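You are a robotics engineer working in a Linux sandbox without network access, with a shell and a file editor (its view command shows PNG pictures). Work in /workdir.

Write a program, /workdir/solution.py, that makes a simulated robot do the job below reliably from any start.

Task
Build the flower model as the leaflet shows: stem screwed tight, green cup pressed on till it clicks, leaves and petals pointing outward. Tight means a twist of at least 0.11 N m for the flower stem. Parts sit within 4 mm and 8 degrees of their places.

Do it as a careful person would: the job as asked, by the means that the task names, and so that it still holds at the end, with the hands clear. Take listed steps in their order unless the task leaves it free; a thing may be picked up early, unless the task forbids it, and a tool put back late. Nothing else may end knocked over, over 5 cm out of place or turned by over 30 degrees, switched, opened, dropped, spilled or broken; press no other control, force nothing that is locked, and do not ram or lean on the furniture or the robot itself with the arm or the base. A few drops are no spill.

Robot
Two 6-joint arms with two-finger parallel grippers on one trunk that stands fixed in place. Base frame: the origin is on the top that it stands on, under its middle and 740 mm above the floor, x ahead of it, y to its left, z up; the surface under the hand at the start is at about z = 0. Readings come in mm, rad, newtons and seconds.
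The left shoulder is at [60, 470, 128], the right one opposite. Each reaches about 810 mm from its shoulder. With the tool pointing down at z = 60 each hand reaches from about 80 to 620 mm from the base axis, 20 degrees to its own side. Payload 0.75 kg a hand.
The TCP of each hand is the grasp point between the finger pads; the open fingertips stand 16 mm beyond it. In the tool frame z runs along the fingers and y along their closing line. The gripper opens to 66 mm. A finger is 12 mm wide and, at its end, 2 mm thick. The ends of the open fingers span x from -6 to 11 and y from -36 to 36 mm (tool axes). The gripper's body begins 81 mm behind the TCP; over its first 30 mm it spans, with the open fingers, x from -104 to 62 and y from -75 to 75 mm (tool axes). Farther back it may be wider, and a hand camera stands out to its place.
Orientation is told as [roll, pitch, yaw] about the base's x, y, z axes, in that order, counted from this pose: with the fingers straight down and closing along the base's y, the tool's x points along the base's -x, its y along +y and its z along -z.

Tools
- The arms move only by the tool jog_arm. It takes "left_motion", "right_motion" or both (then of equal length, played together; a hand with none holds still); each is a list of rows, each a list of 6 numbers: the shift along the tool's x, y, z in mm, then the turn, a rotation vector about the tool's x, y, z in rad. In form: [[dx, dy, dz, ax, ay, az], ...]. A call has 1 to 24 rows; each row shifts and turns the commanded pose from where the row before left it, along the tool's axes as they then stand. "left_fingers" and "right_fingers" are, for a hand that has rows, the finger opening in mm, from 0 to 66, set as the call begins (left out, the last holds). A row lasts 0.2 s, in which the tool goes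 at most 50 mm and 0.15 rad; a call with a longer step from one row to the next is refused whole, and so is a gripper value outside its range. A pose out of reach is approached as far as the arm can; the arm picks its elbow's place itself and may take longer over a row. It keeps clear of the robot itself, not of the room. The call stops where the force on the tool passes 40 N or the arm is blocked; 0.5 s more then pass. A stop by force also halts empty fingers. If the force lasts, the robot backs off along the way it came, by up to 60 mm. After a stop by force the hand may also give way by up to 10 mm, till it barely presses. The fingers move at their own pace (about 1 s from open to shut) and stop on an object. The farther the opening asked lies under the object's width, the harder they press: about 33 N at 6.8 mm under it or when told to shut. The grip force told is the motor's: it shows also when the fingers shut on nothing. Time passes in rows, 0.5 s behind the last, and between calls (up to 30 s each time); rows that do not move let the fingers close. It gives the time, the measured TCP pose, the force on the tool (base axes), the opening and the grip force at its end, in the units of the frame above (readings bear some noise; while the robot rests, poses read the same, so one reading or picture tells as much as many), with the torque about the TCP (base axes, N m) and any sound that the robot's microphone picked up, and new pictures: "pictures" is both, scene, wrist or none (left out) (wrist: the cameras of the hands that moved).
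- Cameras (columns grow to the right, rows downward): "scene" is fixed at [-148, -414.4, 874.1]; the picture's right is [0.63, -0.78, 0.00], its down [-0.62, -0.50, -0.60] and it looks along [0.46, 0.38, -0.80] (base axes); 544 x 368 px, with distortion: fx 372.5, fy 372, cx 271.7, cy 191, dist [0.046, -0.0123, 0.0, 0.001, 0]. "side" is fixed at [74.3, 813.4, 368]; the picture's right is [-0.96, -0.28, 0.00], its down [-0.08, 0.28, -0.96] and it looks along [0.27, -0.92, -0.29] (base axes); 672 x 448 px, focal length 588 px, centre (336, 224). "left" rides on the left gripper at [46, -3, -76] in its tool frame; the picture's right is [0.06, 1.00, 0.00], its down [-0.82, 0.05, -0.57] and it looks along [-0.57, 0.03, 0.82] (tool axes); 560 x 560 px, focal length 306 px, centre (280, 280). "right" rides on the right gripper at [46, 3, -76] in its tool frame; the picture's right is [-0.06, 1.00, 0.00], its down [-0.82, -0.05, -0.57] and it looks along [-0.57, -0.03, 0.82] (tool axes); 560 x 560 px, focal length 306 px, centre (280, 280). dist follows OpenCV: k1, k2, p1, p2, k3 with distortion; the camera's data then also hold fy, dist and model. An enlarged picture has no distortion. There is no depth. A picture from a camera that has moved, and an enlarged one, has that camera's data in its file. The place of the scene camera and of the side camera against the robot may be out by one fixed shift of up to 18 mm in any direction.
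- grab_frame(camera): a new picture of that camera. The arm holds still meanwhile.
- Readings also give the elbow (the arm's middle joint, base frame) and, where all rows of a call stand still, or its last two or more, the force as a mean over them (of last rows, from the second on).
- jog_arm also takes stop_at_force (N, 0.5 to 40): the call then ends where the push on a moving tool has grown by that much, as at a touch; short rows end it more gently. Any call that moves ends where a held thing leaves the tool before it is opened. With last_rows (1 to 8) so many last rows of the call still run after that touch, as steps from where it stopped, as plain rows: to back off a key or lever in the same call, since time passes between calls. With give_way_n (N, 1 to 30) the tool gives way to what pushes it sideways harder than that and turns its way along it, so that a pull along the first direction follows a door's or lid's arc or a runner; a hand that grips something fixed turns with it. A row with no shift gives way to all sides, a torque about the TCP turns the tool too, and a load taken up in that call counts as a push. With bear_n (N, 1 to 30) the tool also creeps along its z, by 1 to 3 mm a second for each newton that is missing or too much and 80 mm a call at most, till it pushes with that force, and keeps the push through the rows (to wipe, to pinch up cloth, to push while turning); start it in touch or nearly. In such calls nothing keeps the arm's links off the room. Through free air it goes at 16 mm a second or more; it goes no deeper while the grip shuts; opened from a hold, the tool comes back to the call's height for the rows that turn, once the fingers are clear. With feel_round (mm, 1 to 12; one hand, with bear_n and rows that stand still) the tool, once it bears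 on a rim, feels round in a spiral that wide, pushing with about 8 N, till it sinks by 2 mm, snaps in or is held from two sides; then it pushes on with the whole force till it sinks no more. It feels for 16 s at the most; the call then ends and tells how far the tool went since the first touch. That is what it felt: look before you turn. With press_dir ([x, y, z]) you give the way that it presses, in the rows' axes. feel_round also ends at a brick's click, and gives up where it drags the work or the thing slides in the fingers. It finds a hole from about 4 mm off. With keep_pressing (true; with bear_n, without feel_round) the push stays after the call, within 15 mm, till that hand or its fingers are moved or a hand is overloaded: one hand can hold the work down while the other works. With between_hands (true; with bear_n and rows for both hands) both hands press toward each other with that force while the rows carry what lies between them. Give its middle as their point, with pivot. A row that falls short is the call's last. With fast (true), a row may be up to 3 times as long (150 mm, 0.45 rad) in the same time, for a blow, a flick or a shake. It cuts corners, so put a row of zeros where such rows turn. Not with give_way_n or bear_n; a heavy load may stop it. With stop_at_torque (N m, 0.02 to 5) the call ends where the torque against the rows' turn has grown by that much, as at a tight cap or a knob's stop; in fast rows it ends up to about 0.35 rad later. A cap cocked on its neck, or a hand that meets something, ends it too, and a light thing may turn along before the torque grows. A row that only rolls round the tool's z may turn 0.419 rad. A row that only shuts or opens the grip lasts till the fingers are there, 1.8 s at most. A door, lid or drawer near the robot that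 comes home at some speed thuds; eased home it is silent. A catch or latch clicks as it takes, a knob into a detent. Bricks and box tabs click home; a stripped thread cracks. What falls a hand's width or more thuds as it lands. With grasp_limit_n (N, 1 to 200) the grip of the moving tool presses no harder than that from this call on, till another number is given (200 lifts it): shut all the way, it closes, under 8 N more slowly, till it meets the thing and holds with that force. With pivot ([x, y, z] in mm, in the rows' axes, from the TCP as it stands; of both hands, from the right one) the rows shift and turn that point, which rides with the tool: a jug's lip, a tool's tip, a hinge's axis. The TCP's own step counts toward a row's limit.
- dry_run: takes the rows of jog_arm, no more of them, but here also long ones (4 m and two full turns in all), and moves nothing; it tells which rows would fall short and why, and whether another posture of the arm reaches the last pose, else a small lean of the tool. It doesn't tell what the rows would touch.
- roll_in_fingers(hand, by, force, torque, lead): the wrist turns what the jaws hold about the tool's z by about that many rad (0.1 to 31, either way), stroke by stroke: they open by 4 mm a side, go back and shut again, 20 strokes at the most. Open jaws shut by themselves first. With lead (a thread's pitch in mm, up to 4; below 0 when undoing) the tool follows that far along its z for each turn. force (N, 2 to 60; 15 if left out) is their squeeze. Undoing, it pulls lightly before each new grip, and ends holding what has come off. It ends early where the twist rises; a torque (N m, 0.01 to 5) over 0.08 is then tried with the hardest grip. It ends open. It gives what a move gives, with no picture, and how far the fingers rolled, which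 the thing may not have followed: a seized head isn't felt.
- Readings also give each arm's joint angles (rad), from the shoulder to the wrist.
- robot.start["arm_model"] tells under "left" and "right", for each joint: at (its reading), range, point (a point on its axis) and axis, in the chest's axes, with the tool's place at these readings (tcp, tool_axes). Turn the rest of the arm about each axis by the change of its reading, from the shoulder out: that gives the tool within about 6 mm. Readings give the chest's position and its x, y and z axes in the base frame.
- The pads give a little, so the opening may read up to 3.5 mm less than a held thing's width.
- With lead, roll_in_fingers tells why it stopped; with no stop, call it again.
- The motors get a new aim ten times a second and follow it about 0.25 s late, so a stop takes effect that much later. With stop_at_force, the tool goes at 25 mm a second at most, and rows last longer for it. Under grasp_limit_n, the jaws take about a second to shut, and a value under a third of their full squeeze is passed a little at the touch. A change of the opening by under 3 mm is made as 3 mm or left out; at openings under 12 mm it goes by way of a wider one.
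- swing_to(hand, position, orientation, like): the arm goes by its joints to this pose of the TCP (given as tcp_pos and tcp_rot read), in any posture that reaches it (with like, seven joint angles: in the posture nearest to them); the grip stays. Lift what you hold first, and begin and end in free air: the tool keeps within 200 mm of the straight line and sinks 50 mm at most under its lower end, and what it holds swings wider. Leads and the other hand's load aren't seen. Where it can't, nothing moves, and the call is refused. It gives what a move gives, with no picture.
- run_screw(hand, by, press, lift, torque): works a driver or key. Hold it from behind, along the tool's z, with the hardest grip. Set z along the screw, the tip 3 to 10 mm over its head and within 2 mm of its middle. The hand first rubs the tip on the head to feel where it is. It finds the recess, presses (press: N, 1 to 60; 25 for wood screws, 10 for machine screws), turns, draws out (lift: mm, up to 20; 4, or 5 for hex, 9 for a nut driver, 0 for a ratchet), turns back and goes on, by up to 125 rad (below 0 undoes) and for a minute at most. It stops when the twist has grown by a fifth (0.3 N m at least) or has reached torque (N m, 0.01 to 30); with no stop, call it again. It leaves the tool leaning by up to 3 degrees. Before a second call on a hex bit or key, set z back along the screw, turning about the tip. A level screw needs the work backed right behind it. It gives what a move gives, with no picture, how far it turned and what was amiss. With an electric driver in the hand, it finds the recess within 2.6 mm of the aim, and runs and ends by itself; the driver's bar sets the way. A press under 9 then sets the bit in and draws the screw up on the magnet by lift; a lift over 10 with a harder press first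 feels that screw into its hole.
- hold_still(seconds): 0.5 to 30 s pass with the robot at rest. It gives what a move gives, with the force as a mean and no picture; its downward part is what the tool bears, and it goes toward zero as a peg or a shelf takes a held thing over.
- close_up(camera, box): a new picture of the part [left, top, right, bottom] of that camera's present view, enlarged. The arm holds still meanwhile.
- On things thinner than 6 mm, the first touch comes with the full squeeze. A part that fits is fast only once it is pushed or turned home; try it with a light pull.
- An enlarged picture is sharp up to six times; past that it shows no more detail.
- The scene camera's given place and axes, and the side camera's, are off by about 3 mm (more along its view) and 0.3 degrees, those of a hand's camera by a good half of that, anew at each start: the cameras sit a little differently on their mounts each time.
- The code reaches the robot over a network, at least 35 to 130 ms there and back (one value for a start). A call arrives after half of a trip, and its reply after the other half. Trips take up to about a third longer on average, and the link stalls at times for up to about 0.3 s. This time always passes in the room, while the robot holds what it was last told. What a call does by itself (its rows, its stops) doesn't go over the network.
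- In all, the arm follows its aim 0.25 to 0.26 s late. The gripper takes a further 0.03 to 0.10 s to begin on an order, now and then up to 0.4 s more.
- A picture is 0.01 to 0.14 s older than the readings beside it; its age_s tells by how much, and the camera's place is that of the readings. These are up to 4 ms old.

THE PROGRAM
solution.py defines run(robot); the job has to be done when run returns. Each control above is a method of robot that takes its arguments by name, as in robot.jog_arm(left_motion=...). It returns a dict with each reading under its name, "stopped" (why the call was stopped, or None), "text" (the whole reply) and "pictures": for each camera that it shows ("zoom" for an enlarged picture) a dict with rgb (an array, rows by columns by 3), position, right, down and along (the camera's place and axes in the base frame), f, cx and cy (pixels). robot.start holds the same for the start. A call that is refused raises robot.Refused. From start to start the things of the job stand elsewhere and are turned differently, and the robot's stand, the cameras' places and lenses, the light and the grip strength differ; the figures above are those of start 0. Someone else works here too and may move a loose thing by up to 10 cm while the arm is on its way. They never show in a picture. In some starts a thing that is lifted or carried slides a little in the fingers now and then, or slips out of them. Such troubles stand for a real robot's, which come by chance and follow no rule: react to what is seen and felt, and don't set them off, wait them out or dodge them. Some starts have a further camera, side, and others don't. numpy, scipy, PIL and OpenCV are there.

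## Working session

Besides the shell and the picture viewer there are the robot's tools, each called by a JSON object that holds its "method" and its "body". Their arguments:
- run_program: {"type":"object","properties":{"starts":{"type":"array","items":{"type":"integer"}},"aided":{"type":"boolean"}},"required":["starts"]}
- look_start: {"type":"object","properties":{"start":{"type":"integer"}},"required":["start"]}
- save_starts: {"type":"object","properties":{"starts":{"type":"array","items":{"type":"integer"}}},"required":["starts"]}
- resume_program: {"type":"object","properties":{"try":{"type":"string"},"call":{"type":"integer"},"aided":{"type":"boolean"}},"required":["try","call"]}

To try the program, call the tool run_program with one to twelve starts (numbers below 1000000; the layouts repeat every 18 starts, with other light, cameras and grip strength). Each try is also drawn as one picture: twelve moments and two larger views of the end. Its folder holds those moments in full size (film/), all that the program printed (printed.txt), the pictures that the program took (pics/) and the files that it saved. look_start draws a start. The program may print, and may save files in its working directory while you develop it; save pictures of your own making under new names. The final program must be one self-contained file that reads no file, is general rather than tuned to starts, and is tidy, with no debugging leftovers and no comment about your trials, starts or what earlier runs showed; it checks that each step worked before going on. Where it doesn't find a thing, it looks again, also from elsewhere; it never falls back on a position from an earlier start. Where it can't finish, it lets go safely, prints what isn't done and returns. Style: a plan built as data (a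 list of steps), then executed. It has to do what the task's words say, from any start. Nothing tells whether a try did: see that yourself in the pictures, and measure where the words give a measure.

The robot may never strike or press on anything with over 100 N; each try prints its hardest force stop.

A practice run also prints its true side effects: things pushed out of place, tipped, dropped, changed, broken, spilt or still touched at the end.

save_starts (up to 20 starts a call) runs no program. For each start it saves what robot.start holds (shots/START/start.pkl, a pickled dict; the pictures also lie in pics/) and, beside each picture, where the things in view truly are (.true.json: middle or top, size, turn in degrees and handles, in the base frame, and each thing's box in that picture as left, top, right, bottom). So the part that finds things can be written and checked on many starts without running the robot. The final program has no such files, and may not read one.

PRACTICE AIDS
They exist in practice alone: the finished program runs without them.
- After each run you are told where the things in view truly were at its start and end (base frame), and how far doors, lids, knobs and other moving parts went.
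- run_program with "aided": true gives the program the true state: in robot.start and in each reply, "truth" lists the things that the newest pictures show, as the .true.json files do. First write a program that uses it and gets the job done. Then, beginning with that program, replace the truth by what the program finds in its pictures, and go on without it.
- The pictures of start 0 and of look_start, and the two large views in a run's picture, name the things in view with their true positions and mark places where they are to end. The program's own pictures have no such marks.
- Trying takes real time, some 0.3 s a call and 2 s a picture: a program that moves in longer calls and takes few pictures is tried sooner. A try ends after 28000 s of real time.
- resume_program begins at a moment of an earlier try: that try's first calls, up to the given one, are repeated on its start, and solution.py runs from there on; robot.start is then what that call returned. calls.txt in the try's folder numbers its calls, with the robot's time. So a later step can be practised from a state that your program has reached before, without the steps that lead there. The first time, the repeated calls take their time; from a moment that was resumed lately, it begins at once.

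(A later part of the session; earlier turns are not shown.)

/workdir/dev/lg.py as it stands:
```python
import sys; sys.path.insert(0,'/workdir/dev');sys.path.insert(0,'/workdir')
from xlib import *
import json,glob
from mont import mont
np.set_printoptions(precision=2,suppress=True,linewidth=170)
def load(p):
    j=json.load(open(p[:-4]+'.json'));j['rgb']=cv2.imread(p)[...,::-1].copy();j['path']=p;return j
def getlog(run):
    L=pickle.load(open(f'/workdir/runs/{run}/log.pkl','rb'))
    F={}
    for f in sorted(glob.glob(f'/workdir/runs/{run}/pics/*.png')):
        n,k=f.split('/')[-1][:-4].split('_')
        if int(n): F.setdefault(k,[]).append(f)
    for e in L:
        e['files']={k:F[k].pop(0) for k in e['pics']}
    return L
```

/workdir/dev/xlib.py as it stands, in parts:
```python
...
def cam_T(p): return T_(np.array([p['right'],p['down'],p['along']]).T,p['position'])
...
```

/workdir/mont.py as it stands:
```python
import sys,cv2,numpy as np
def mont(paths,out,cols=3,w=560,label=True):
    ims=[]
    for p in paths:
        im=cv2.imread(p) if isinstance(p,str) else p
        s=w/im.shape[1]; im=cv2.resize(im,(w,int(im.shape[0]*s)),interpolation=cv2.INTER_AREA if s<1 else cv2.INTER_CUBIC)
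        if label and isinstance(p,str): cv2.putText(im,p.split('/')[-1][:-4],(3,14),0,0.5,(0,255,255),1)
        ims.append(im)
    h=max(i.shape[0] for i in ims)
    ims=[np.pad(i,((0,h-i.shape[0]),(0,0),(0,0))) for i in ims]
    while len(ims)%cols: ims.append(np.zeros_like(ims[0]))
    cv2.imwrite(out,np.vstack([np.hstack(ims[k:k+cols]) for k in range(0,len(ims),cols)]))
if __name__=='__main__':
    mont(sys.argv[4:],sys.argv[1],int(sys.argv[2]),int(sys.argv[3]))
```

View /workdir/v/a.png

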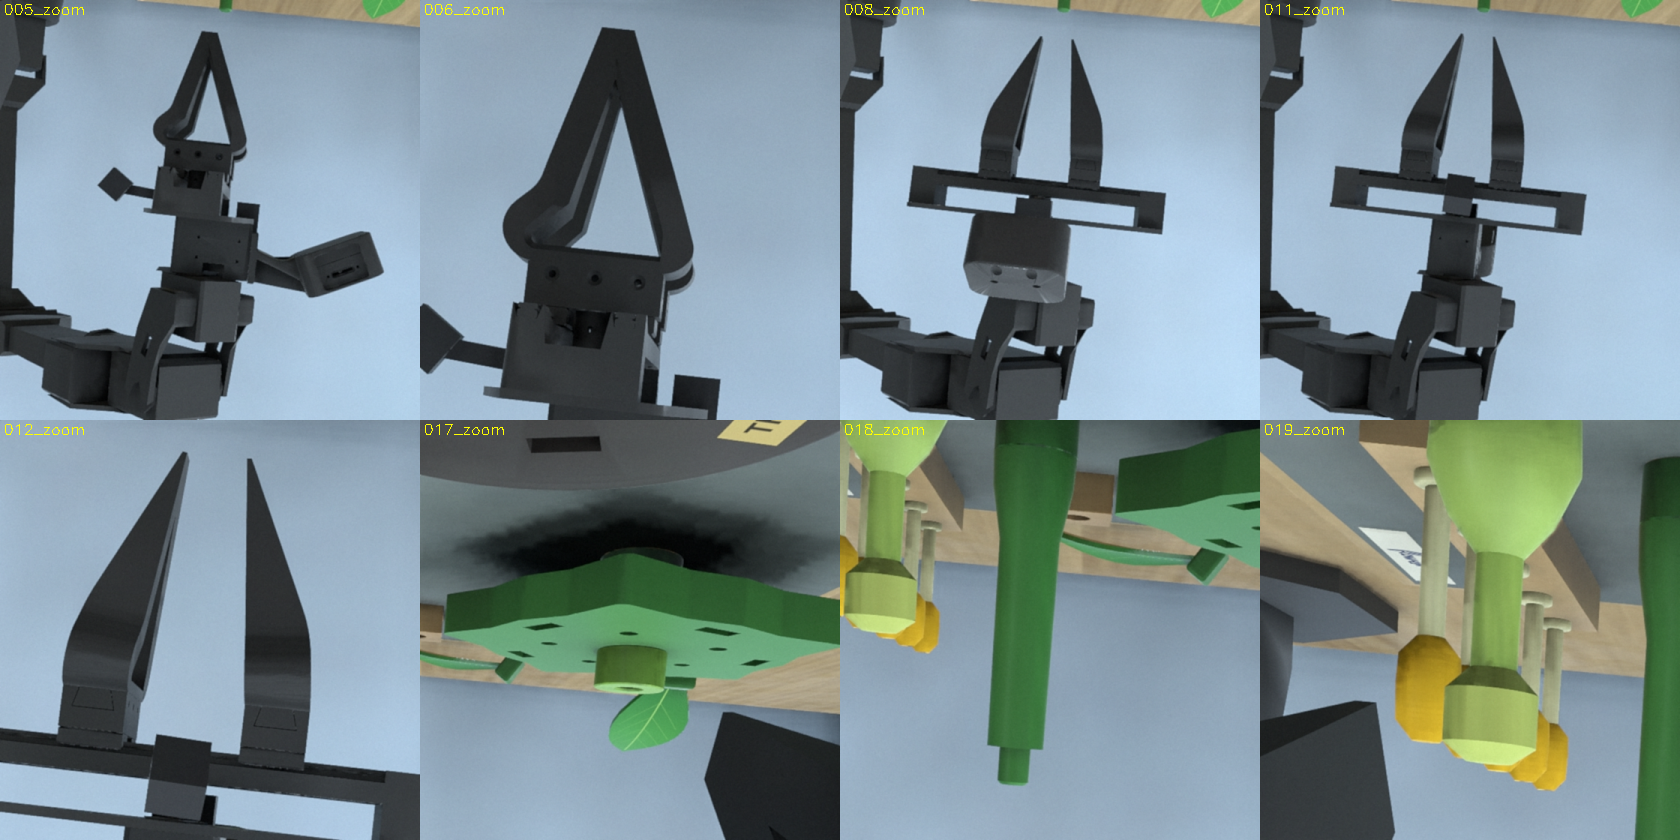

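```bash
mkdir -p /workdir/src; cd /workdir; cat > src/a_geom.py <<'EOF'
import math
from collections import namedtuple

import cv2
import numpy as np
from scipy.optimize import least_squares
from scipy.spatial import ConvexHull
from scipy.spatial.transform import Rotation

# ----------------------------------------------------------------------------
# Geometry. Poses are 4 x 4 matrices, lengths are mm, angles are rad.
# ----------------------------------------------------------------------------
DEG = math.pi / 180
X, Y, Z = np.eye(3)
DOWN = np.diag([-1.0, 1.0, -1.0])


def rot(vector):
    return cv2.Rodrigues(np.asarray(vector, float))[0]


def rotvec(R):
    return Rotation.from_matrix(R[:3, :3]).as_rotvec()


def pose(R=np.eye(3), p=(0, 0, 0)):
    T = np.eye(4)
    T[:3, :3], T[:3, 3] = R, p
    return T


def shift(*p):
    return pose(p=np.ravel(p))


def turn(axis, angle):
    return pose(rot(np.asarray(axis) * angle))


def inv(T):
    return pose(T[:3, :3].T, -T[:3, :3].T @ T[:3, 3])


def put(T, points):
    return np.asarray(points, float) @ T[:3, :3].T + T[:3, 3]


def step_of(d):
    """The pose that six numbers (shift, rotation vector) stand for."""
    return pose(rot(d[3:]), d[:3])


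def gap_between(A, B):
    """B as seen from A, as six numbers."""
    D = inv(A) @ B
    return np.r_[D[:3, 3], rotvec(D)]


def blend(A, B, share):
    return A @ step_of(gap_between(A, B) * share)


def norm(v):
    return float(np.linalg.norm(v))


def unit(v):
    return np.asarray(v, float) / max(norm(v), 1e-9)


def wrap(angle, period=2 * math.pi):
    return (angle + period / 2) % period - period / 2


def heading(v):
    return math.atan2(v[1], v[0])


def angle_between(a, b):
    return math.atan2(norm(np.cross(a, b)), float(np.dot(a, b)))


def swing(a, b):
    """The smallest rotation that takes direction a to direction b."""
    axis = np.cross(a, b)
    if norm(axis) < 1e-9:
        axis = np.cross(a, X if abs(unit(a)[0]) < 0.9 else Y)
    return rot(unit(axis) * angle_between(a, b))


def tool_pose(p, yaw=0.0, lean=0.0):
    """Fingers down, the camera looking toward yaw; lean tips the fingers that way."""
    return pose(rot(Z * yaw) @ rot(-Y * lean) @ DOWN, p)


def ramp(x, low, high):
    return np.clip((x - low) / (high - low), 0, 1)
EOF
cat > src/b_shape.py <<'EOF'


# ----------------------------------------------------------------------------
# Shapes: triangle meshes whose faces carry a paint.
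# ----------------------------------------------------------------------------
# hue and its half width (degrees), least and most chroma, shade (0 black .. 9 bright)
Paint = namedtuple("Paint", "hue width least most shade")
PAINTS = {
    "air": None,
    "pink": Paint(-8, 30, 0.16, 9, 7),
    "magenta": Paint(-2, 30, 0.25, 9, 4),
    "green": Paint(150, 27, 0.16, 9, 5),
    "green side": Paint(150, 27, 0.16, 9, 3),
    "lime": Paint(115, 22, 0.2, 9, 7),
    "lime side": Paint(115, 24, 0.2, 9, 4),
    "yellow": Paint(70, 16, 0.72, 9, 7),
    "cream": Paint(85, 45, 0.04, 0.42, 6),
    "label": Paint(82, 25, 0.2, 0.8, 8),
    "steel": Paint(0, 999, -1, 0.3, 8),
    "slate": Paint(0, 999, -1, 0.3, 2),
    "finger": Paint(0, 999, -1, 0.3, 1),
    "hole": Paint(0, 999, -1, 9, 0),
    "blank": None,
}
PAINT = {name: k for k, name in enumerate(PAINTS)}


def loft(rings, paint, caps=None):
    """Skin over rings that run anticlockwise about the way from the first to the last."""
    rings = np.asarray(rings, float)
    m, n = rings.shape[:2]
    bands = [paint] * (m - 1) if isinstance(paint, str) else list(paint)
    first, last = caps or (bands[0], bands[-1])
    a = np.arange(n)
    b = (a + 1) % n
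    faces, paints = [], []
    for k, band in enumerate(bands):
        lo, hi = k * n, (k + 1) * n
        faces += [np.c_[lo + a, lo + b, hi + b], np.c_[lo + a, hi + b, hi + a]]
        paints += [band] * (2 * n)
    top = (m - 1) * n
    faces += [np.c_[b, a, np.full(n, m * n)], np.c_[top + a, top + b, np.full(n, m * n + 1)]]
    paints += [first] * n + [last] * n
    points = np.vstack([rings.reshape(-1, 3), rings[0].mean(0), rings[-1].mean(0)])
    return points, np.vstack(faces), np.array([PAINT[name] for name in paints])


def circle(r, z, n=20, at=(0, 0)):
    a = np.arange(n) * 2 * math.pi / n
    return np.c_[at[0] + r * np.cos(a), at[1] + r * np.sin(a), np.full(n, z)]


def oblong(hx, hy, z, r=0.0):
    """A rectangle of these half sizes, its corners rounded by r."""
    points = []
    for k, (sx, sy) in enumerate(((1, 1), (-1, 1), (-1, -1), (1, -1))):
        for a in (np.array([0, 30, 60, 90]) + 90 * k) * DEG if r else [0]:
            points.append([sx * (hx - r) + r * math.cos(a), sy * (hy - r) + r * math.sin(a), z])
    return np.array(points)


def lathe(profile, paint, caps=None, n=20):
    return loft([circle(r, z, n) for r, z in profile], paint, caps)


def decal(ring, paint):
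    """A flat patch that faces up."""
    k = np.arange(1, len(ring) - 1)
    return np.asarray(ring, float), np.c_[0 * k, k, k + 1], np.full(len(k), PAINT[paint])


def moved(T, piece):
    return put(T, piece[0]), piece[1], piece[2]


class Shape:
    def __init__(self, *pieces):
        starts = np.cumsum([0] + [len(p[0]) for p in pieces])
        self.points = np.vstack([p[0] for p in pieces])
        self.faces = np.vstack([p[1] + s for p, s in zip(pieces, starts)])
        self.paint = np.concatenate([p[2] for p in pieces])
        corner = self.points[self.faces]
        self.normals = np.cross(corner[:, 1] - corner[:, 0], corner[:, 2] - corner[:, 0])
        self.levels = np.einsum("ij,ij->i", self.normals, corner[:, 0])
        self.edges = np.stack([self.faces, np.roll(self.faces, -1, 1)], 2).reshape(-1, 2)
        self.owner = np.repeat(np.arange(len(self.faces)), 3)
        owners = {tuple(e): f for e, f in zip(self.edges.tolist(), self.owner)}
        self.other = np.array([owners.get((b, a), -1) for a, b in self.edges.tolist()])
        self.middle = (self.points.min(0) + self.points.max(0)) / 2
        self.radius = np.linalg.norm(self.points - self.middle, axis=1).max()

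    def facing(self, T):
        """Which faces look toward a camera in whose frame the shape stands at T."""
        return self.normals @ inv(T)[:3, 3] > self.levels

    def outline_edges(self, T):
        front = self.facing(T)
        shown = front[self.owner] & (self.paint[self.owner] != PAINT["blank"])
        rim = (self.other < 0) | ~front[self.other]
        return self.edges[shown & (rim | (self.paint[self.owner] < self.paint[self.other]))]
EOF
cat > src/d_vision.py <<'EOF'


# ----------------------------------------------------------------------------
# Vision: a shape's pose is found by drawing its outline onto the edges in a picture.
# ----------------------------------------------------------------------------
def hue_chroma(rgb):
    r, g, b = rgb[..., 0], rgb[..., 1], rgb[..., 2]
    level = (r + g + b) / 3 + 8
    u, v = (r - g) / level, ((r + g) / 2 - b) / level
    return np.arctan2(v, u) / DEG, np.hypot(u, v)


PAINT_TABLE = np.array([p or (0, 999, -1, 9, np.nan) for p in PAINTS.values()], float)


def likeness(hue, chroma, paint):
    """0..1: how well colours agree with a paint (an index, or an array of them)."""
    centre, width, least, most = (PAINT_TABLE[paint, k] for k in range(4))
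    return (ramp(width - np.abs(wrap(hue - centre, 360)), -7, 7)
            * ramp(chroma - least, -0.05, 0.05) * ramp(most - chroma, -0.08, 0.08))


class Picture:
    """A picture without distortion. Its eye is the camera's pose in the frame that fits work in."""

    def __init__(self, data, eye, gains=(1, 1, 1), screens=()):
        self.rgb = np.asarray(data["rgb"], np.float32) * np.asarray(gains, np.float32)
        self.f, self.centre = data["f"], np.array([data["cx"], data["cy"]])
        self.size = np.array(self.rgb.shape[1::-1])
        self.eye, self.screens = eye, list(screens)
        self.blurred, self.colours = {}, None

    def project(self, points):
        """Pixels of points that are given in the camera's frame."""
        return self.centre + self.f * points[..., :2] / np.maximum(points[..., 2:], 1.0)

    def pixels(self, points):
        return self.project(put(inv(self.eye), points))

    def rays(self, uv):
        uv = (np.asarray(uv, float) - self.centre) / self.f
        return np.concatenate([uv, np.ones_like(uv[..., :1])], -1) @ self.eye[:3, :3].T

    def on_level(self, uv, z):
        ray = self.rays(uv)
        return self.eye[:3, 3] + ray * (z - self.eye[2, 3]) / np.minimum(ray[..., 2:], -1e-3)

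    def inside(self, uv, margin=0):
        return np.all((uv > margin) & (uv < self.size - margin), axis=-1)

    def sample(self, uv, blur=0.8):
        if blur not in self.blurred:
            self.blurred[blur] = cv2.GaussianBlur(self.rgb, (0, 0), blur)
        uv = (uv - 0.5).astype(np.float32)
        return cv2.remap(self.blurred[blur], uv[..., 0], uv[..., 1], cv2.INTER_LINEAR,
                         borderMode=cv2.BORDER_REPLICATE)

    def mask(self, paint):
        if self.colours is None:
            self.colours = hue_chroma(cv2.GaussianBlur(self.rgb, (0, 0), 1.0))
        return likeness(*self.colours, PAINT[paint]) > 0.5

    def triangles(self, shape, T):
        """Pixels, depths and paints of the faces that the camera sees from the front."""
        T = inv(self.eye) @ T
        points = put(T, shape.points)
        keep = shape.facing(T) & (points[shape.faces, 2].min(1) > 4)
        faces = shape.faces[keep]
        return self.project(points)[faces], points[faces, 2], shape.paint[keep]

    def cover(self, placed):
        """The pixels that these (shape, pose) pairs cover."""
        canvas = np.zeros(self.rgb.shape[:2], np.uint8)
        for shape, T in placed:
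            for corners in np.clip((self.triangles(shape, T)[0] - 0.5) * 16, -1e6, 1e6).astype(np.int32):
                cv2.fillConvexPoly(canvas, corners, 1, shift=4)
        return canvas > 0


def surface_at(uv, triangles):
    """Depth and paint of the nearest face at each pixel."""
    corners, depths, paints = triangles
    low, high = corners.min(1), corners.max(1)
    near = np.nonzero(np.all((high > uv.min(0)) & (low < uv.max(0)), axis=1))[0]
    low, high = low[near], high[near]
    i, j = np.nonzero((uv[:, :1] >= low[:, 0]) & (uv[:, :1] <= high[:, 0])
                      & (uv[:, 1:] >= low[:, 1]) & (uv[:, 1:] <= high[:, 1]))
    j = near[j]
    d = corners[j] - uv[i, None]
    share = np.roll(d[..., 0], -1, 1) * np.roll(d[..., 1], -2, 1) - np.roll(d[..., 1], -1, 1) * np.roll(d[..., 0], -2, 1)
    hit = np.all(share <= 0, axis=1) & (share.sum(1) < -1e-9)
    i, j, share = i[hit], j[hit], share[hit]
    z = share.sum(1) / (share / depths[j]).sum(1)
    order = np.argsort(-z)
    depth, paint = np.full(len(uv), np.inf), np.zeros(len(uv), int)
    depth[i[order]], paint[i[order]] = z[order], paints[j[order]]
    return depth, paint


def joined(triangle_sets):
    return [np.concatenate(column) for column in zip(*triangle_sets)]


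Outline = namedtuple("Outline", "ends share points uv normals inner outer")


def outline(picture, shape, T, screen, count):
    """About count points on the shape's visible outline, with the paints on both sides."""
    local = inv(picture.eye) @ T
    points = put(local, shape.points)
    edges = shape.outline_edges(local)
    edges = edges[points[edges, 2].min(1) > 10]
    ends = picture.project(points)[edges]
    keep = np.all((ends.max(1) > 0) & (ends.min(1) < picture.size), axis=1)
    edges, ends = edges[keep], ends[keep]
    length = np.linalg.norm(ends[:, 1] - ends[:, 0], axis=1) + 1e-9
    if length.sum() < 20:
        return None
    total = np.cumsum(length)
    spacing = max(total[-1] / (2 * count), 2.0)
    at = np.arange(spacing / 2, total[-1], spacing)
    k = np.searchsorted(total, at)
    edges, share = edges[k], (1 - (total[k] - at) / length[k])[:, None]
    along = (ends[k, 1] - ends[k, 0]) / length[k, None]
    normals = np.c_[-along[:, 1], along[:, 0]]
    spots = points[edges[:, 0]] * (1 - share) + points[edges[:, 1]] * share
    uv = picture.project(spots)
    own = picture.triangles(shape, T)
    depth, paint = surface_at(np.vstack([uv - 0.3 * normals, uv + 1.5 * normals]), own)
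    (d_in, d_out), (inner, outer) = np.split(depth, 2), np.split(paint, 2)
    keep = (picture.inside(uv, 4) & (d_in > spots[:, 2] - 2.5) & (d_out > spots[:, 2] - 2.5)
            & (inner != outer) & (inner != PAINT["air"]) & (inner != PAINT["blank"]))
    if screen:
        margin = 0.012 * picture.f
        probes = np.vstack([uv, uv + margin * normals, uv - margin * normals])
        keep &= surface_at(probes, screen)[0].reshape(3, -1).min(0) > spots[:, 2] - 1.0
    if keep.sum() < 6:
        return None
    spots = shape.points[edges[:, 0]] * (1 - share) + shape.points[edges[:, 1]] * share
    return Outline(*(column[keep] for column in (edges, share, spots, uv, normals, inner, outer)))


def find_edges(picture, line, reach):
    """For each outline point: how far along its normal the matching edge lies, and how well it matches."""
    stride = 1 if reach <= 12 else 2 if reach <= 26 else 4
    half = int(reach / stride) + 4
    offsets = np.arange(-half, half + 1) * float(stride)
    uv = line.uv[:, None] + offsets[:, None] * line.normals[:, None]
    side = line.normals[:, None, ::-1] * [1.2 * stride, -1.2 * stride]
    rgb = sum(picture.sample(uv + k * side, 0.7 * stride) for k in (-1, 0, 1)) / 3
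    inner, outer = (rgb[:, :-6] + rgb[:, 1:-5]) / 2, (rgb[:, 5:-1] + rgb[:, 6:]) / 2
    slope = np.linalg.norm(rgb[:, 4:-2] - rgb[:, 2:-4], axis=2)
    light_in, light_out = inner.mean(2) + 10, outer.mean(2) + 10
    contrast = 2 * np.linalg.norm(inner - outer, axis=2) / (light_in + light_out)
    p_in, p_out = line.inner[:, None], line.outer[:, None]
    c_in, c_out = hue_chroma(inner), hue_chroma(outer)
    brighter = np.log(light_in / light_out)
    order = np.nan_to_num(np.sign(PAINT_TABLE[p_in, 4] - PAINT_TABLE[p_out, 4]))
    grey = PAINT_TABLE[p_in, 1] > 180
    alike = np.abs(PAINT_TABLE[p_in, 0] - PAINT_TABLE[p_out, 0]) < 45
    unknown = np.isnan(PAINT_TABLE[p_out, 4])
    beyond = np.where(unknown, 1 - 0.7 * likeness(*c_out, p_in), likeness(*c_out, p_out))
    order = np.where(unknown, np.where(grey, np.sign(PAINT_TABLE[p_in, 4] - 4), 0),
                     np.where(grey | alike | (p_out == PAINT["hole"]), order, 0))
    match = (likeness(*c_in, p_in) * beyond * contrast / (contrast + 0.25) * ramp(contrast, 0.05, 0.12)
             * np.where(order == 0, 1, ramp(order * brighter, -0.02, 0.1)))
    before, here, after = slope[:, :-2], slope[:, 1:-1], slope[:, 2:]
    offsets, match = offsets[4:-4], match[:, 1:-1] * (here >= before) * (here > after)
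    match *= picture.inside(uv[:, 4:-4], 2)
    best = np.argmax(match * (1 - 0.6 * (offsets / (reach + stride)) ** 2) ** 2, axis=1)
    row = np.arange(len(best))
    before, here, after = before[row, best], here[row, best], after[row, best]
    fine = 0.5 * (before - after) / np.minimum(before - 2 * here + after, -1e-6)
    return offsets[best] + stride * np.clip(fine, -1, 1), match[row, best]


def edge_rows(picture, T, points, normals):
    """Pixels of shape points, and how they move along the normals with a small step of the pose."""
    local = inv(picture.eye) @ T
    spots = put(local, points)
    depth = spots[:, 2:]
    pull = picture.f / depth * np.c_[normals, -np.sum(normals * spots[:, :2], 1) / depth[:, 0]] @ local[:3, :3]
    return picture.project(spots), np.c_[pull, np.cross(points, pull)]


# score: the share of the visible outline that lies on a matching edge; seen: its number of points
Fit = namedtuple("Fit", "pose score seen information")


def belief(T, shifts, turns, frame=None, about=(0, 0, 0)):
    """Information matrix for steps of T: spreads along and about a frame's axes at a point of the shape."""
    R = (T if frame is None else frame)[:3, :3].T @ T[:3, :3]
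    lever = np.cross(np.eye(3), np.asarray(about, float)).T
    A = np.block([[R, R @ lever], [np.zeros((3, 3)), R]])
    A /= np.r_[np.broadcast_to(shifts, 3), np.broadcast_to(turns, 3)][:, None]
    return A.T @ A


def fit(pictures, shape, T, reach=6.0, prior=None, others=(), count=160, finest=0.0, expected=None):
    """Refine pose T, which may be out by reach mm. prior says how firmly the expected pose is believed."""
    expected = T if expected is None else expected
    prior = belief(T, 40, 0.6, about=shape.middle) if prior is None else prior
    screens = [joined([p.triangles(*o) for o in around]) if around else None
               for p in pictures for around in [p.screens + list(others)]]
    result, last_rounds = Fit(T, 0.0, 0, prior), 2
    while last_rounds:
        found, least = [], True
        for picture, screen in zip(pictures, screens):
            line = outline(picture, shape, T, screen, count)
            if line is None:
                continue
            scale = picture.f / np.median(put(inv(picture.eye) @ T, line.points)[:, 2])
            floor = max(3.0, 0.7 * scale, finest * scale)
            least &= reach * scale <= floor
            span = min(max(reach * scale, floor), 70)
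            offset, match = find_edges(picture, line, span)
            found.append((picture, line, line.uv + offset[:, None] * line.normals, match, span, floor))
        if not found:
            return Fit(T, 0.0, 0, prior)
        for tight in (0.6, 0.4, 0.3):
            H, g, good, seen = prior.copy(), prior @ gap_between(T, expected), 0.0, 0
            for picture, line, target, match, span, floor in found:
                uv, J = edge_rows(picture, T, line.points, line.normals)
                miss = np.sum((target - uv) * line.normals, axis=1)
                weight = ramp(match, 0.05, 0.45) / (1 + (miss / (tight * span)) ** 2) ** 2
                weight *= min(1.0, 40 / len(miss)) / (0.2 * span) ** 2
                H, g = H + J.T @ (J * weight[:, None]), g + J.T @ (weight * miss)
                good += np.sum(ramp(match, 0.05, 0.2) * ramp(np.abs(miss), 0.8 * floor, 0.4 * floor))
                seen += len(miss)
            T = T @ step_of(np.linalg.solve(H, g))
        result = Fit(T, good / seen, seen, H)
        reach *= 0.62
        last_rounds -= least
    return result
EOF
cat > dev/shapes0.py <<'EOF'
# parametric shapes for measuring
def cup_shape(p):
    rim=[]
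    for k in range(5):
        for r,a in ((p['r0'],0),(p['r1'],p['a1']),(p['r2'],p['a2']),(p['r3'],36),(p['r2'],72-p['a2']),(p['r1'],72-p['a1'])):
            rim.append([r*math.cos((72*k+a)*DEG),r*math.sin((72*k+a)*DEG)])
    rim=np.array(rim)
    plate=loft([np.c_[rim,np.full(30,z)] for z in(-p['th'],0)],'green side',('green side','green'))
    marks=[]
    for k in range(5):
        marks+=[moved(turn(Z,72*k*DEG)@shift(p['rs'],0,0),decal(oblong(p['sx'],p['sy'],0.02),'hole')),
                moved(turn(Z,(72*k+36)*DEG),decal(circle(p['hr'],0.02,16,(p['rh'],0)),'hole'))]
    return Shape(plate,lathe([(p['br'],0),(p['br'],p['bh'])],'blank',('blank','lime'),24),decal(circle(p['pr'],p['bh']+0.02),'hole'),*marks)
CUP=dict(r0=63.7,r1=63.0,a1=18,r2=76.3,a2=34,r3=77.3,th=14,rs=51.5,sx=3.3,sy=7.3,hr=3.2,rh=34.3,br=13,bh=14,pr=5.3)
def base_shape(p):
    R=p['R'];e=p['e']
    body=lathe([(R,-24),(R,-e),(R-0.3*e,-0.3*e),(R-e,0)],'slate',n=64)
    marks=[moved(turn(Z,s*p['sa']*DEG)@shift(p['rs'],0,0),decal(oblong(p['sx'],p['sy'],0.02),'hole')) for s in(1,-1)]
    return Shape(body,lathe([(p['sr'],0),(p['sr'],p['sh']-1),(p['sr']-0.8,p['sh'])],'steel'),moved(shift(p['lx'],0,0),decal(oblong(p['lw'],p['ll'],0.1),'label')),*marks)
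BASE=dict(R=66,e=2,sa=70,rs=38,sx=3.3,sy=7.3,sr=3.8,sh=12,lx=49,lw=6,ll=25)
def grip_block(p,paint):
    hx,hy,h,r=p['hx'],p['hy'],p['h'],p['r']
    rings=[oblong(hx-r+r*math.sin(a),hy-r+r*math.sin(a),z+s*r*math.cos(a),r*math.sin(a)) for z,s,aa in((r,-1,(15,50,90)),(h-r,1,(90,50,15))) for a in np.array(aa)*DEG]
    c=p['ch']
    tab=loft([oblong(p['tx']-c,p['ty']-c,-p['tl']),oblong(p['tx'],p['ty'],c-p['tl']),oblong(p['tx'],p['ty'],0.5)],paint)
    return loft(rings,paint),tab
def blade(stations,cupping,thick,paint):
    s=np.linspace(-1,1,7);rings=[]
    for x,z,w in stations:
        top=np.c_[np.full(7,x),w*s,z+cupping*(w*s)**2]
        rings.append(np.vstack([top-[0,0,thick],top[::-1]]))
    return loft(rings,paint)
def blade_shape(p,n,paints):
    L=p['L'];t=np.array(p['t'])
    from scipy.interpolate import CubicSpline
    z=CubicSpline(np.linspace(0,1,5),[p[f'z{k}'] for k in range(5)])(t)
    st=[(p['hx']-0.5+(L-p['hx']+0.5)*t[k],z[k],p[f'w{k}']) for k in range(n)]
    return Shape(*grip_block(p,paints[0]),blade(st,p['k']/1000,p['th'],paints[1])),st
TP=[0,.1,.2,.3,.4,.5,.6,.7,.78,.85,.91,.96,.99,1]
PETAL=dict(hx=6.5,hy=8.5,h=18,r=1.5,ch=1,tx=2.7,ty=6.7,tl=11,L=85,k=8,th=3,t=TP,z0=12,z1=23,z2=32,z3=39,z4=44,**{f'w{k}':w for k,w in enumerate([8,11,15,20,24,28,30.5,31,29,26,21,14,7,2])})
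def petal_shape(p): return blade_shape(p,14,('magenta','pink'))[0]
TL=[0,.08,.16,.25,.35,.45,.55,.65,.75,.85,.93,1]
LEAF=dict(hx=6,hy=8.5,h=20,r=1.5,ch=1,tx=2.7,ty=6.7,tl=11,L=94,k=8,th=3,t=TL,z0=14,z1=31,z2=44,z3=53,z4=57,**{f'w{k}':w for k,w in enumerate([8,10,14,18,21,22,21,19,15,10,5.5,1])})
def leaf_shape(p): return blade_shape(p,12,('green','green'))[0]
def prof(p,n): return [(p[f'r{k}'],p[f'z{k}']) for k in range(n)]
def pd(L): return {**{f'r{k}':a[0] for k,a in enumerate(L)},**{f'z{k}':a[1] for k,a in enumerate(L)}}
PISTIL=pd([(3.8,-11),(4.7,-10),(4.7,0),(9,0.01),(13,10),(12,18),(8,27),(4,32),(4,52),(8,57),(8,65),(4,67)])
def pistil_shape(p): return Shape(lathe(prof(p,12),'lime'))
STAMEN=pd([(2,-11),(2.7,-10),(2.7,0),(5,0.01),(5,2),(2.7,2.01),(2.7,37),(7,42),(7,54),(3,59)])
def stamen_shape(p): return Shape(lathe(prof(p,10),['cream']*6+['yellow']*3))
STEM=pd([(13,0),(13,14),(10,40),(9,105),(5,105.01),(5,116),(4,117)])
def stem_shape(p): return Shape(lathe(prof(p,7),'green',n=24))
EOF
cat > dev/vis.py <<'EOF'
import sys,json,glob,pickle,os,time
sys.path.insert(0,'/workdir');sys.path.insert(0,'/workdir/dev')
from mont import mont
for f in sorted(glob.glob('/workdir/src/[a-d]_*.py')): exec(compile(open(f).read(),f,'exec'))
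exec(open('/workdir/dev/shapes0.py').read())
from lg import getlog,load
from xlib import read_T,cam_T,Kin
np.set_printoptions(precision=2,suppress=True,linewidth=170)
def eye_of(d):
    E=cam_T(d);U,_,V=np.linalg.svd(E[:3,:3]);E[:3,:3]=U@V;return E
def pic(path,gains=None):
    d=load(path);p=Picture(d,eye_of(d));p.path=path;return p
def draw(p,items,scale=1):
    im=cv2.resize(np.clip(p.rgb,0,255).astype(np.uint8)[...,::-1].copy(),None,fx=scale,fy=scale,interpolation=cv2.INTER_CUBIC)
    for it in items:
        sh,T=it[:2]
        scr=joined([p.triangles(*o) for o in p.screens]) if p.screens else None
        l=outline(p,sh,T,scr,400)
        if l is None: continue
        for u in l.uv: cv2.circle(im,tuple(((u*scale-0.5)*16).astype(int)),10,it[2] if len(it)>2 else (255,255,0),-1,cv2.LINE_AA,4)
    return im
def shapefit(make,p,free,views,rounds=6,reach=2.5,sig=None,verbose=True):
    "views: list of [picture,pose]; joint Gauss-Newton of poses and parameters"
    p=dict(p);p0=dict(p);n=len(free);sig=sig or {}
    for it in range(rounds):
        S=make(p);dS=[]
        for k in free: dS.append((make({**p,k:p[k]+0.01}).points-S.points)/0.01)
        dS=np.array(dS)
        H=np.diag([1/sig.get(k,3.)**2 for k in free]);g=H@np.array([p0[k]-p[k] for k in free]);res=[];keep=[]
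        for v in views:
            P,T=v[:2];scr=joined([P.triangles(*o) for o in P.screens]) if P.screens else None
            l=outline(P,S,T,scr,400)
            if l is None: keep.append(None);continue
            sc=P.f/np.median(put(inv(P.eye)@T,l.points)[:,2]);span=max(3,reach*sc)
            off,m=find_edges(P,l,span);uv,J=edge_rows(P,T,l.points,l.normals)
            D=dS[:,l.ends[:,0]]*(1-l.share)+dS[:,l.ends[:,1]]*l.share
            B=np.einsum('kij,ij->ik',D,J[:,:3])
            w=ramp(m,0.05,0.45)/(1+(off/(0.4*span))**2)**2/(0.25*span)**2*0.3
            A=J.T@(J*w[:,None])+(v[2] if len(v)>2 else belief(T,20,0.2));C=J.T@(B*w[:,None]);a=J.T@(w*off)
            Ai=np.linalg.inv(A);H=H+B.T@(B*w[:,None])-C.T@Ai@C;g=g+B.T@(w*off)-C.T@Ai@a
            keep.append((Ai,C,a));res.append(np.median(np.abs(off[m>0.1]))/sc if (m>0.1).any() else 9)
        d=np.linalg.solve(H,g)
        for k,x in zip(free,d): p[k]+=x
        for v,kp in zip(views,keep):
            if kp: v[1]=v[1]@step_of(kp[0]@(kp[2]-kp[1]@d))
        reach=max(0.6,reach*0.75)
    sd=np.sqrt(np.diag(np.linalg.inv(H)))
    if verbose: print('res mm',np.round(res,2));print(', '.join(f'{k}={p[k]:.2f}({s:.2f})' for k,s in zip(free,sd)))
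    return p
EOF
cat > dev/m_cup.py <<'EOF'
exec(open('/workdir/dev/vis.py').read())
S=cup_shape(CUP);views=[]
def multi(P,S,T0,yaws,reach=12):
    best=None
    for a in yaws:
        for dx in((0,0),(10,0),(-10,0),(0,10),(0,-10)):
            T=shift(*dx,0)@T0@turn(Z,a*DEG)
            r=fit([P],S,T,reach,belief(T,15,0.08))
            if best is None or r.score>best.score: best=r
            if best.score>0.7: return best
    return best
for f in ['003_start0/pics/023','003_start0/pics/025','003_start0/pics/028','003_start0/pics/030','005_start0/pics/017']:
    P=pic(f'/workdir/runs/{f}_zoom.png');t=time.time()
    r=multi(P,S,shift(407,-195,45),[36]);print(f,r.score,r.seen,r.pose[:3,3],rotvec(r.pose)/DEG,time.time()-t)
    views.append([P,r.pose])
p=shapefit(cup_shape,CUP,[k for k in CUP if k!='rs'],views)
S=cup_shape(p);mont([draw(P,[(S,T)]) for P,T in views[:3]],'/workdir/v/a.png',3,540)
EOF
python3 dev/m_cup.py
```

```text
003_start0/pics/023 0.1597762871686984 320 [ 404.54 -198.97   45.26] [ 0.67  1.08 46.64] 0.17198705673217773
003_start0/pics/025 0.1074067133636695 319 [ 413.4  -184.02   38.12] [-0.4  -0.72 34.84] 0.18164825439453125
003_start0/pics/028 0.14000301839703586 319 [ 406.74 -195.94   45.15] [ 1.31  0.88 46.07] 0.17882204055786133
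003_start0/pics/030 0.2335457723520844 279 [ 406.01 -205.74   47.81] [-0.19 -5.08 43.73] 0.1764369010925293
005_start0/pics/017 0.17789313719881025 264 [ 405.22 -197.73   40.29] [ 1.92 -0.17 39.31] 0.1689748764038086
res mm [0.06 0.48 0.08 0.08 0.3 ]
r0=63.94(0.40), r1=63.66(0.40), a1=19.81(0.40), r2=76.61(0.71), a2=33.85(0.65), r3=77.46(0.52), th=14.92(0.20), sx=3.26(0.29), sy=7.60(0.75), hr=3.50(0.27), rh=34.58(0.52), br=14.21(0.09), bh=14.38(0.16), pr=5.36(0.06)
```

```bash
cd /workdir; sed -i 's/shift(407,-195,45),\[36\]/shift(407,-195,45),[0,5,-5]/' dev/m_cup.py; python3 dev/m_cup.py
```

```text
003_start0/pics/023 0.9026251752461928 320 [ 404.56 -198.98   45.15] [ 0.23  1.22 -4.17] 0.0446009635925293
003_start0/pics/025 0.7833645587327825 313 [ 405.97 -203.02   40.6 ] [ 1.78  2.2  -4.59] 0.044089555740356445
003_start0/pics/028 0.8834668301780656 296 [ 406.76 -195.91   45.01] [ 0.89  1.32 -4.42] 0.04326987266540527
003_start0/pics/030 0.8327333204756429 297 [ 406.98 -204.54   43.05] [ 0.21  1.67 -4.54] 0.051261186599731445
005_start0/pics/017 0.7034033720379383 280 [ 399.2  -188.02   40.46] [ 1.22 -1.2  -1.94] 0.0502774715423584
res mm [0.02 0.03 0.03 0.03 0.05]
r0=63.65(0.04), r1=63.16(0.05), a1=17.97(0.12), r2=76.57(0.13), a2=34.26(0.12), r3=77.21(0.10), th=15.15(0.04), sx=3.31(0.02), sy=7.35(0.03), hr=3.29(0.03), rh=34.33(0.04), br=14.16(0.03), bh=14.69(0.07), pr=5.34(0.05)
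```

View /workdir/v/a.png

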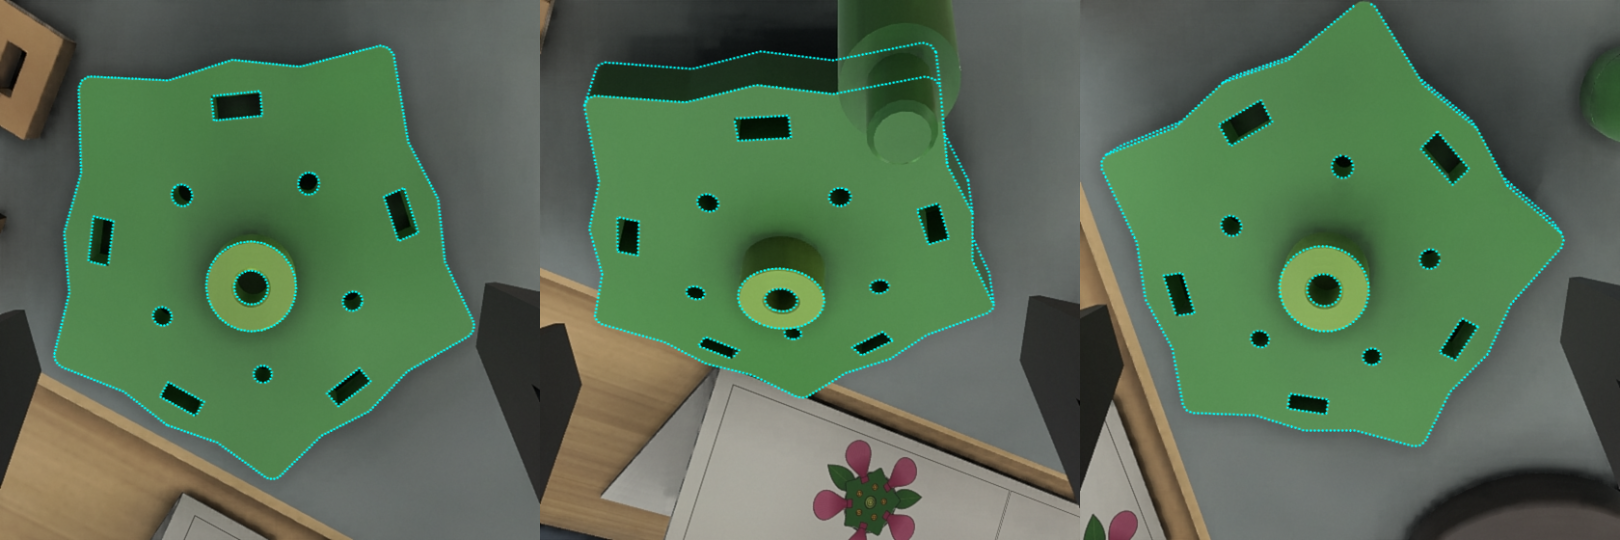

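```bash
cd /workdir; rm v/a.png; sed -i "s/^CUP=.*/CUP=dict(r0=63.03,r1=62.55,a1=18,r2=75.83,a2=34.26,r3=76.46,th=15,rs=51,sx=3.29,sy=7.29,hr=3.28,rh=34,br=14,bh=14.5,pr=5.3)/" dev/shapes0.py; cat >> dev/vis.py <<'EOF'
def multi(P,S,T0,yaws=(0,),reach=10,good=0.75,spread=12,pr=None,rolls=(0,)):
    best=None
    for dx in((0,0),(1,0),(-1,0),(0,1),(0,-1),(1,1),(-1,1),(1,-1),(-1,-1)):
        for a in yaws:
          for ro in rolls:
            T=shift(dx[0]*spread,dx[1]*spread,0)@T0@turn(Z,a*DEG)@turn(X,ro*DEG)
            r=fit([P],S,T,reach,pr(T) if pr else belief(T,15,0.1,about=S.middle))
            if best is None or r.score*min(r.seen,100)>best.score*min(best.seen,100): best=r
            if best.score>good: return best
    return best
def truth(start,name): return [t for t in json.load(open(f'/workdir/shots/{start}/pics/000_scene.true.json'))['things'] if name in t['name']]
def tpose(t,mid): return shift(t['centre'])@turn(Z,t['yaw']*DEG)@turn(Y,t['tilt']*DEG)@shift(-np.array(mid))
def inview(P,ts):
    return min(ts,key=lambda t:norm(P.pixels(np.array(t['centre']))-P.size/2))
EOF
cat > dev/m_petal.py <<'EOF'
exec(open('/workdir/dev/vis.py').read())
files=[(0,f'/workdir/runs/003_start0/pics/0{n}_zoom.png') for n in(10,12,14,17,19)]
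for st in(7,13): files+=[(st,e['files']['zoom']) for e in getlog(f'004_start{st}') if e['tag']=='model petal']
p=PETAL;views=[]
S=petal_shape(p)
for st,f in files:
    P=pic(f);t=inview(P,truth(st,'petal'));r=multi(P,S,tpose(t,[39.5,0,16.5]),good=0.3,rolls=(0,15,-15) if t['tilt']>5 else (0,));views.append([P,r.pose])
free=[k for k in p if k not in('t','hy','ty','tx')]
for rep in range(3):
    p=shapefit(petal_shape,p,free,views,reach=3-rep,verbose=rep==2)
    S=petal_shape(p)
    if rep<2:
        for v in views:
            r=multi(v[0],S,v[1],reach=6,good=0.7,spread=3,rolls=(0,10,-10));v[1]=r.pose
print([round(fit([P],S,T,1).score,2) for P,T in views])
print(S.points.min(0),S.points.max(0))
pickle.dump((p,[(P.path,T) for P,T in views]),open('/workdir/dev/petal.pkl','wb'))
mont([draw(P,[(S,T)]) for P,T in views[:1]+views[3:4]+views[6:9:2]+views[10:11]+views[15:16]],'/workdir/v/a.png',3,540)
EOF
python3 dev/m_petal.py
```

```text
res mm [0.04 0.05 0.06 0.04 0.03 0.05 0.05 0.04 0.03 0.05 0.04 0.04 0.03 0.07 0.03 0.05 0.04 0.03 0.04 0.04 0.05 0.05 0.03 0.04 0.05]
hx=5.66(0.02), h=18.04(0.07), r=1.72(0.06), ch=2.75(0.04), tl=15.48(0.08), L=82.14(0.16), k=7.88(0.74), th=2.44(0.07), z0=12.26(0.10), z1=20.48(0.23), z2=27.03(0.57), z3=32.30(0.61), z4=36.56(0.13), w0=7.48(0.04), w1=10.03(0.03), w2=14.34(0.03), w3=19.23(0.04), w4=23.84(0.04), w5=27.43(0.05), w6=29.45(0.05), w7=29.43(0.05), w8=27.63(0.05), w9=24.46(0.05), w10=20.05(0.05), w11=14.04(0.06), w12=7.43(0.10), w13=2.24(0.25)
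[np.float64(0.94), np.float64(0.8), np.float64(0.94), np.float64(0.88), np.float64(0.88), np.float64(0.93), np.float64(0.94), np.float64(0.99), np.float64(0.94), np.float64(0.92), np.float64(0.93), np.float64(0.97), np.float64(0.86), np.float64(0.92), np.float64(1.0), np.float64(0.91), np.float64(0.96), np.float64(0.94), np.float64(0.89), np.float64(0.95), np.float64(0.9), np.float64(0.94), np.float64(0.92), np.float64(0.98), np.float64(0.98)]
[ -5.66 -29.45 -15.48] [82.14 29.45 38.87]
```

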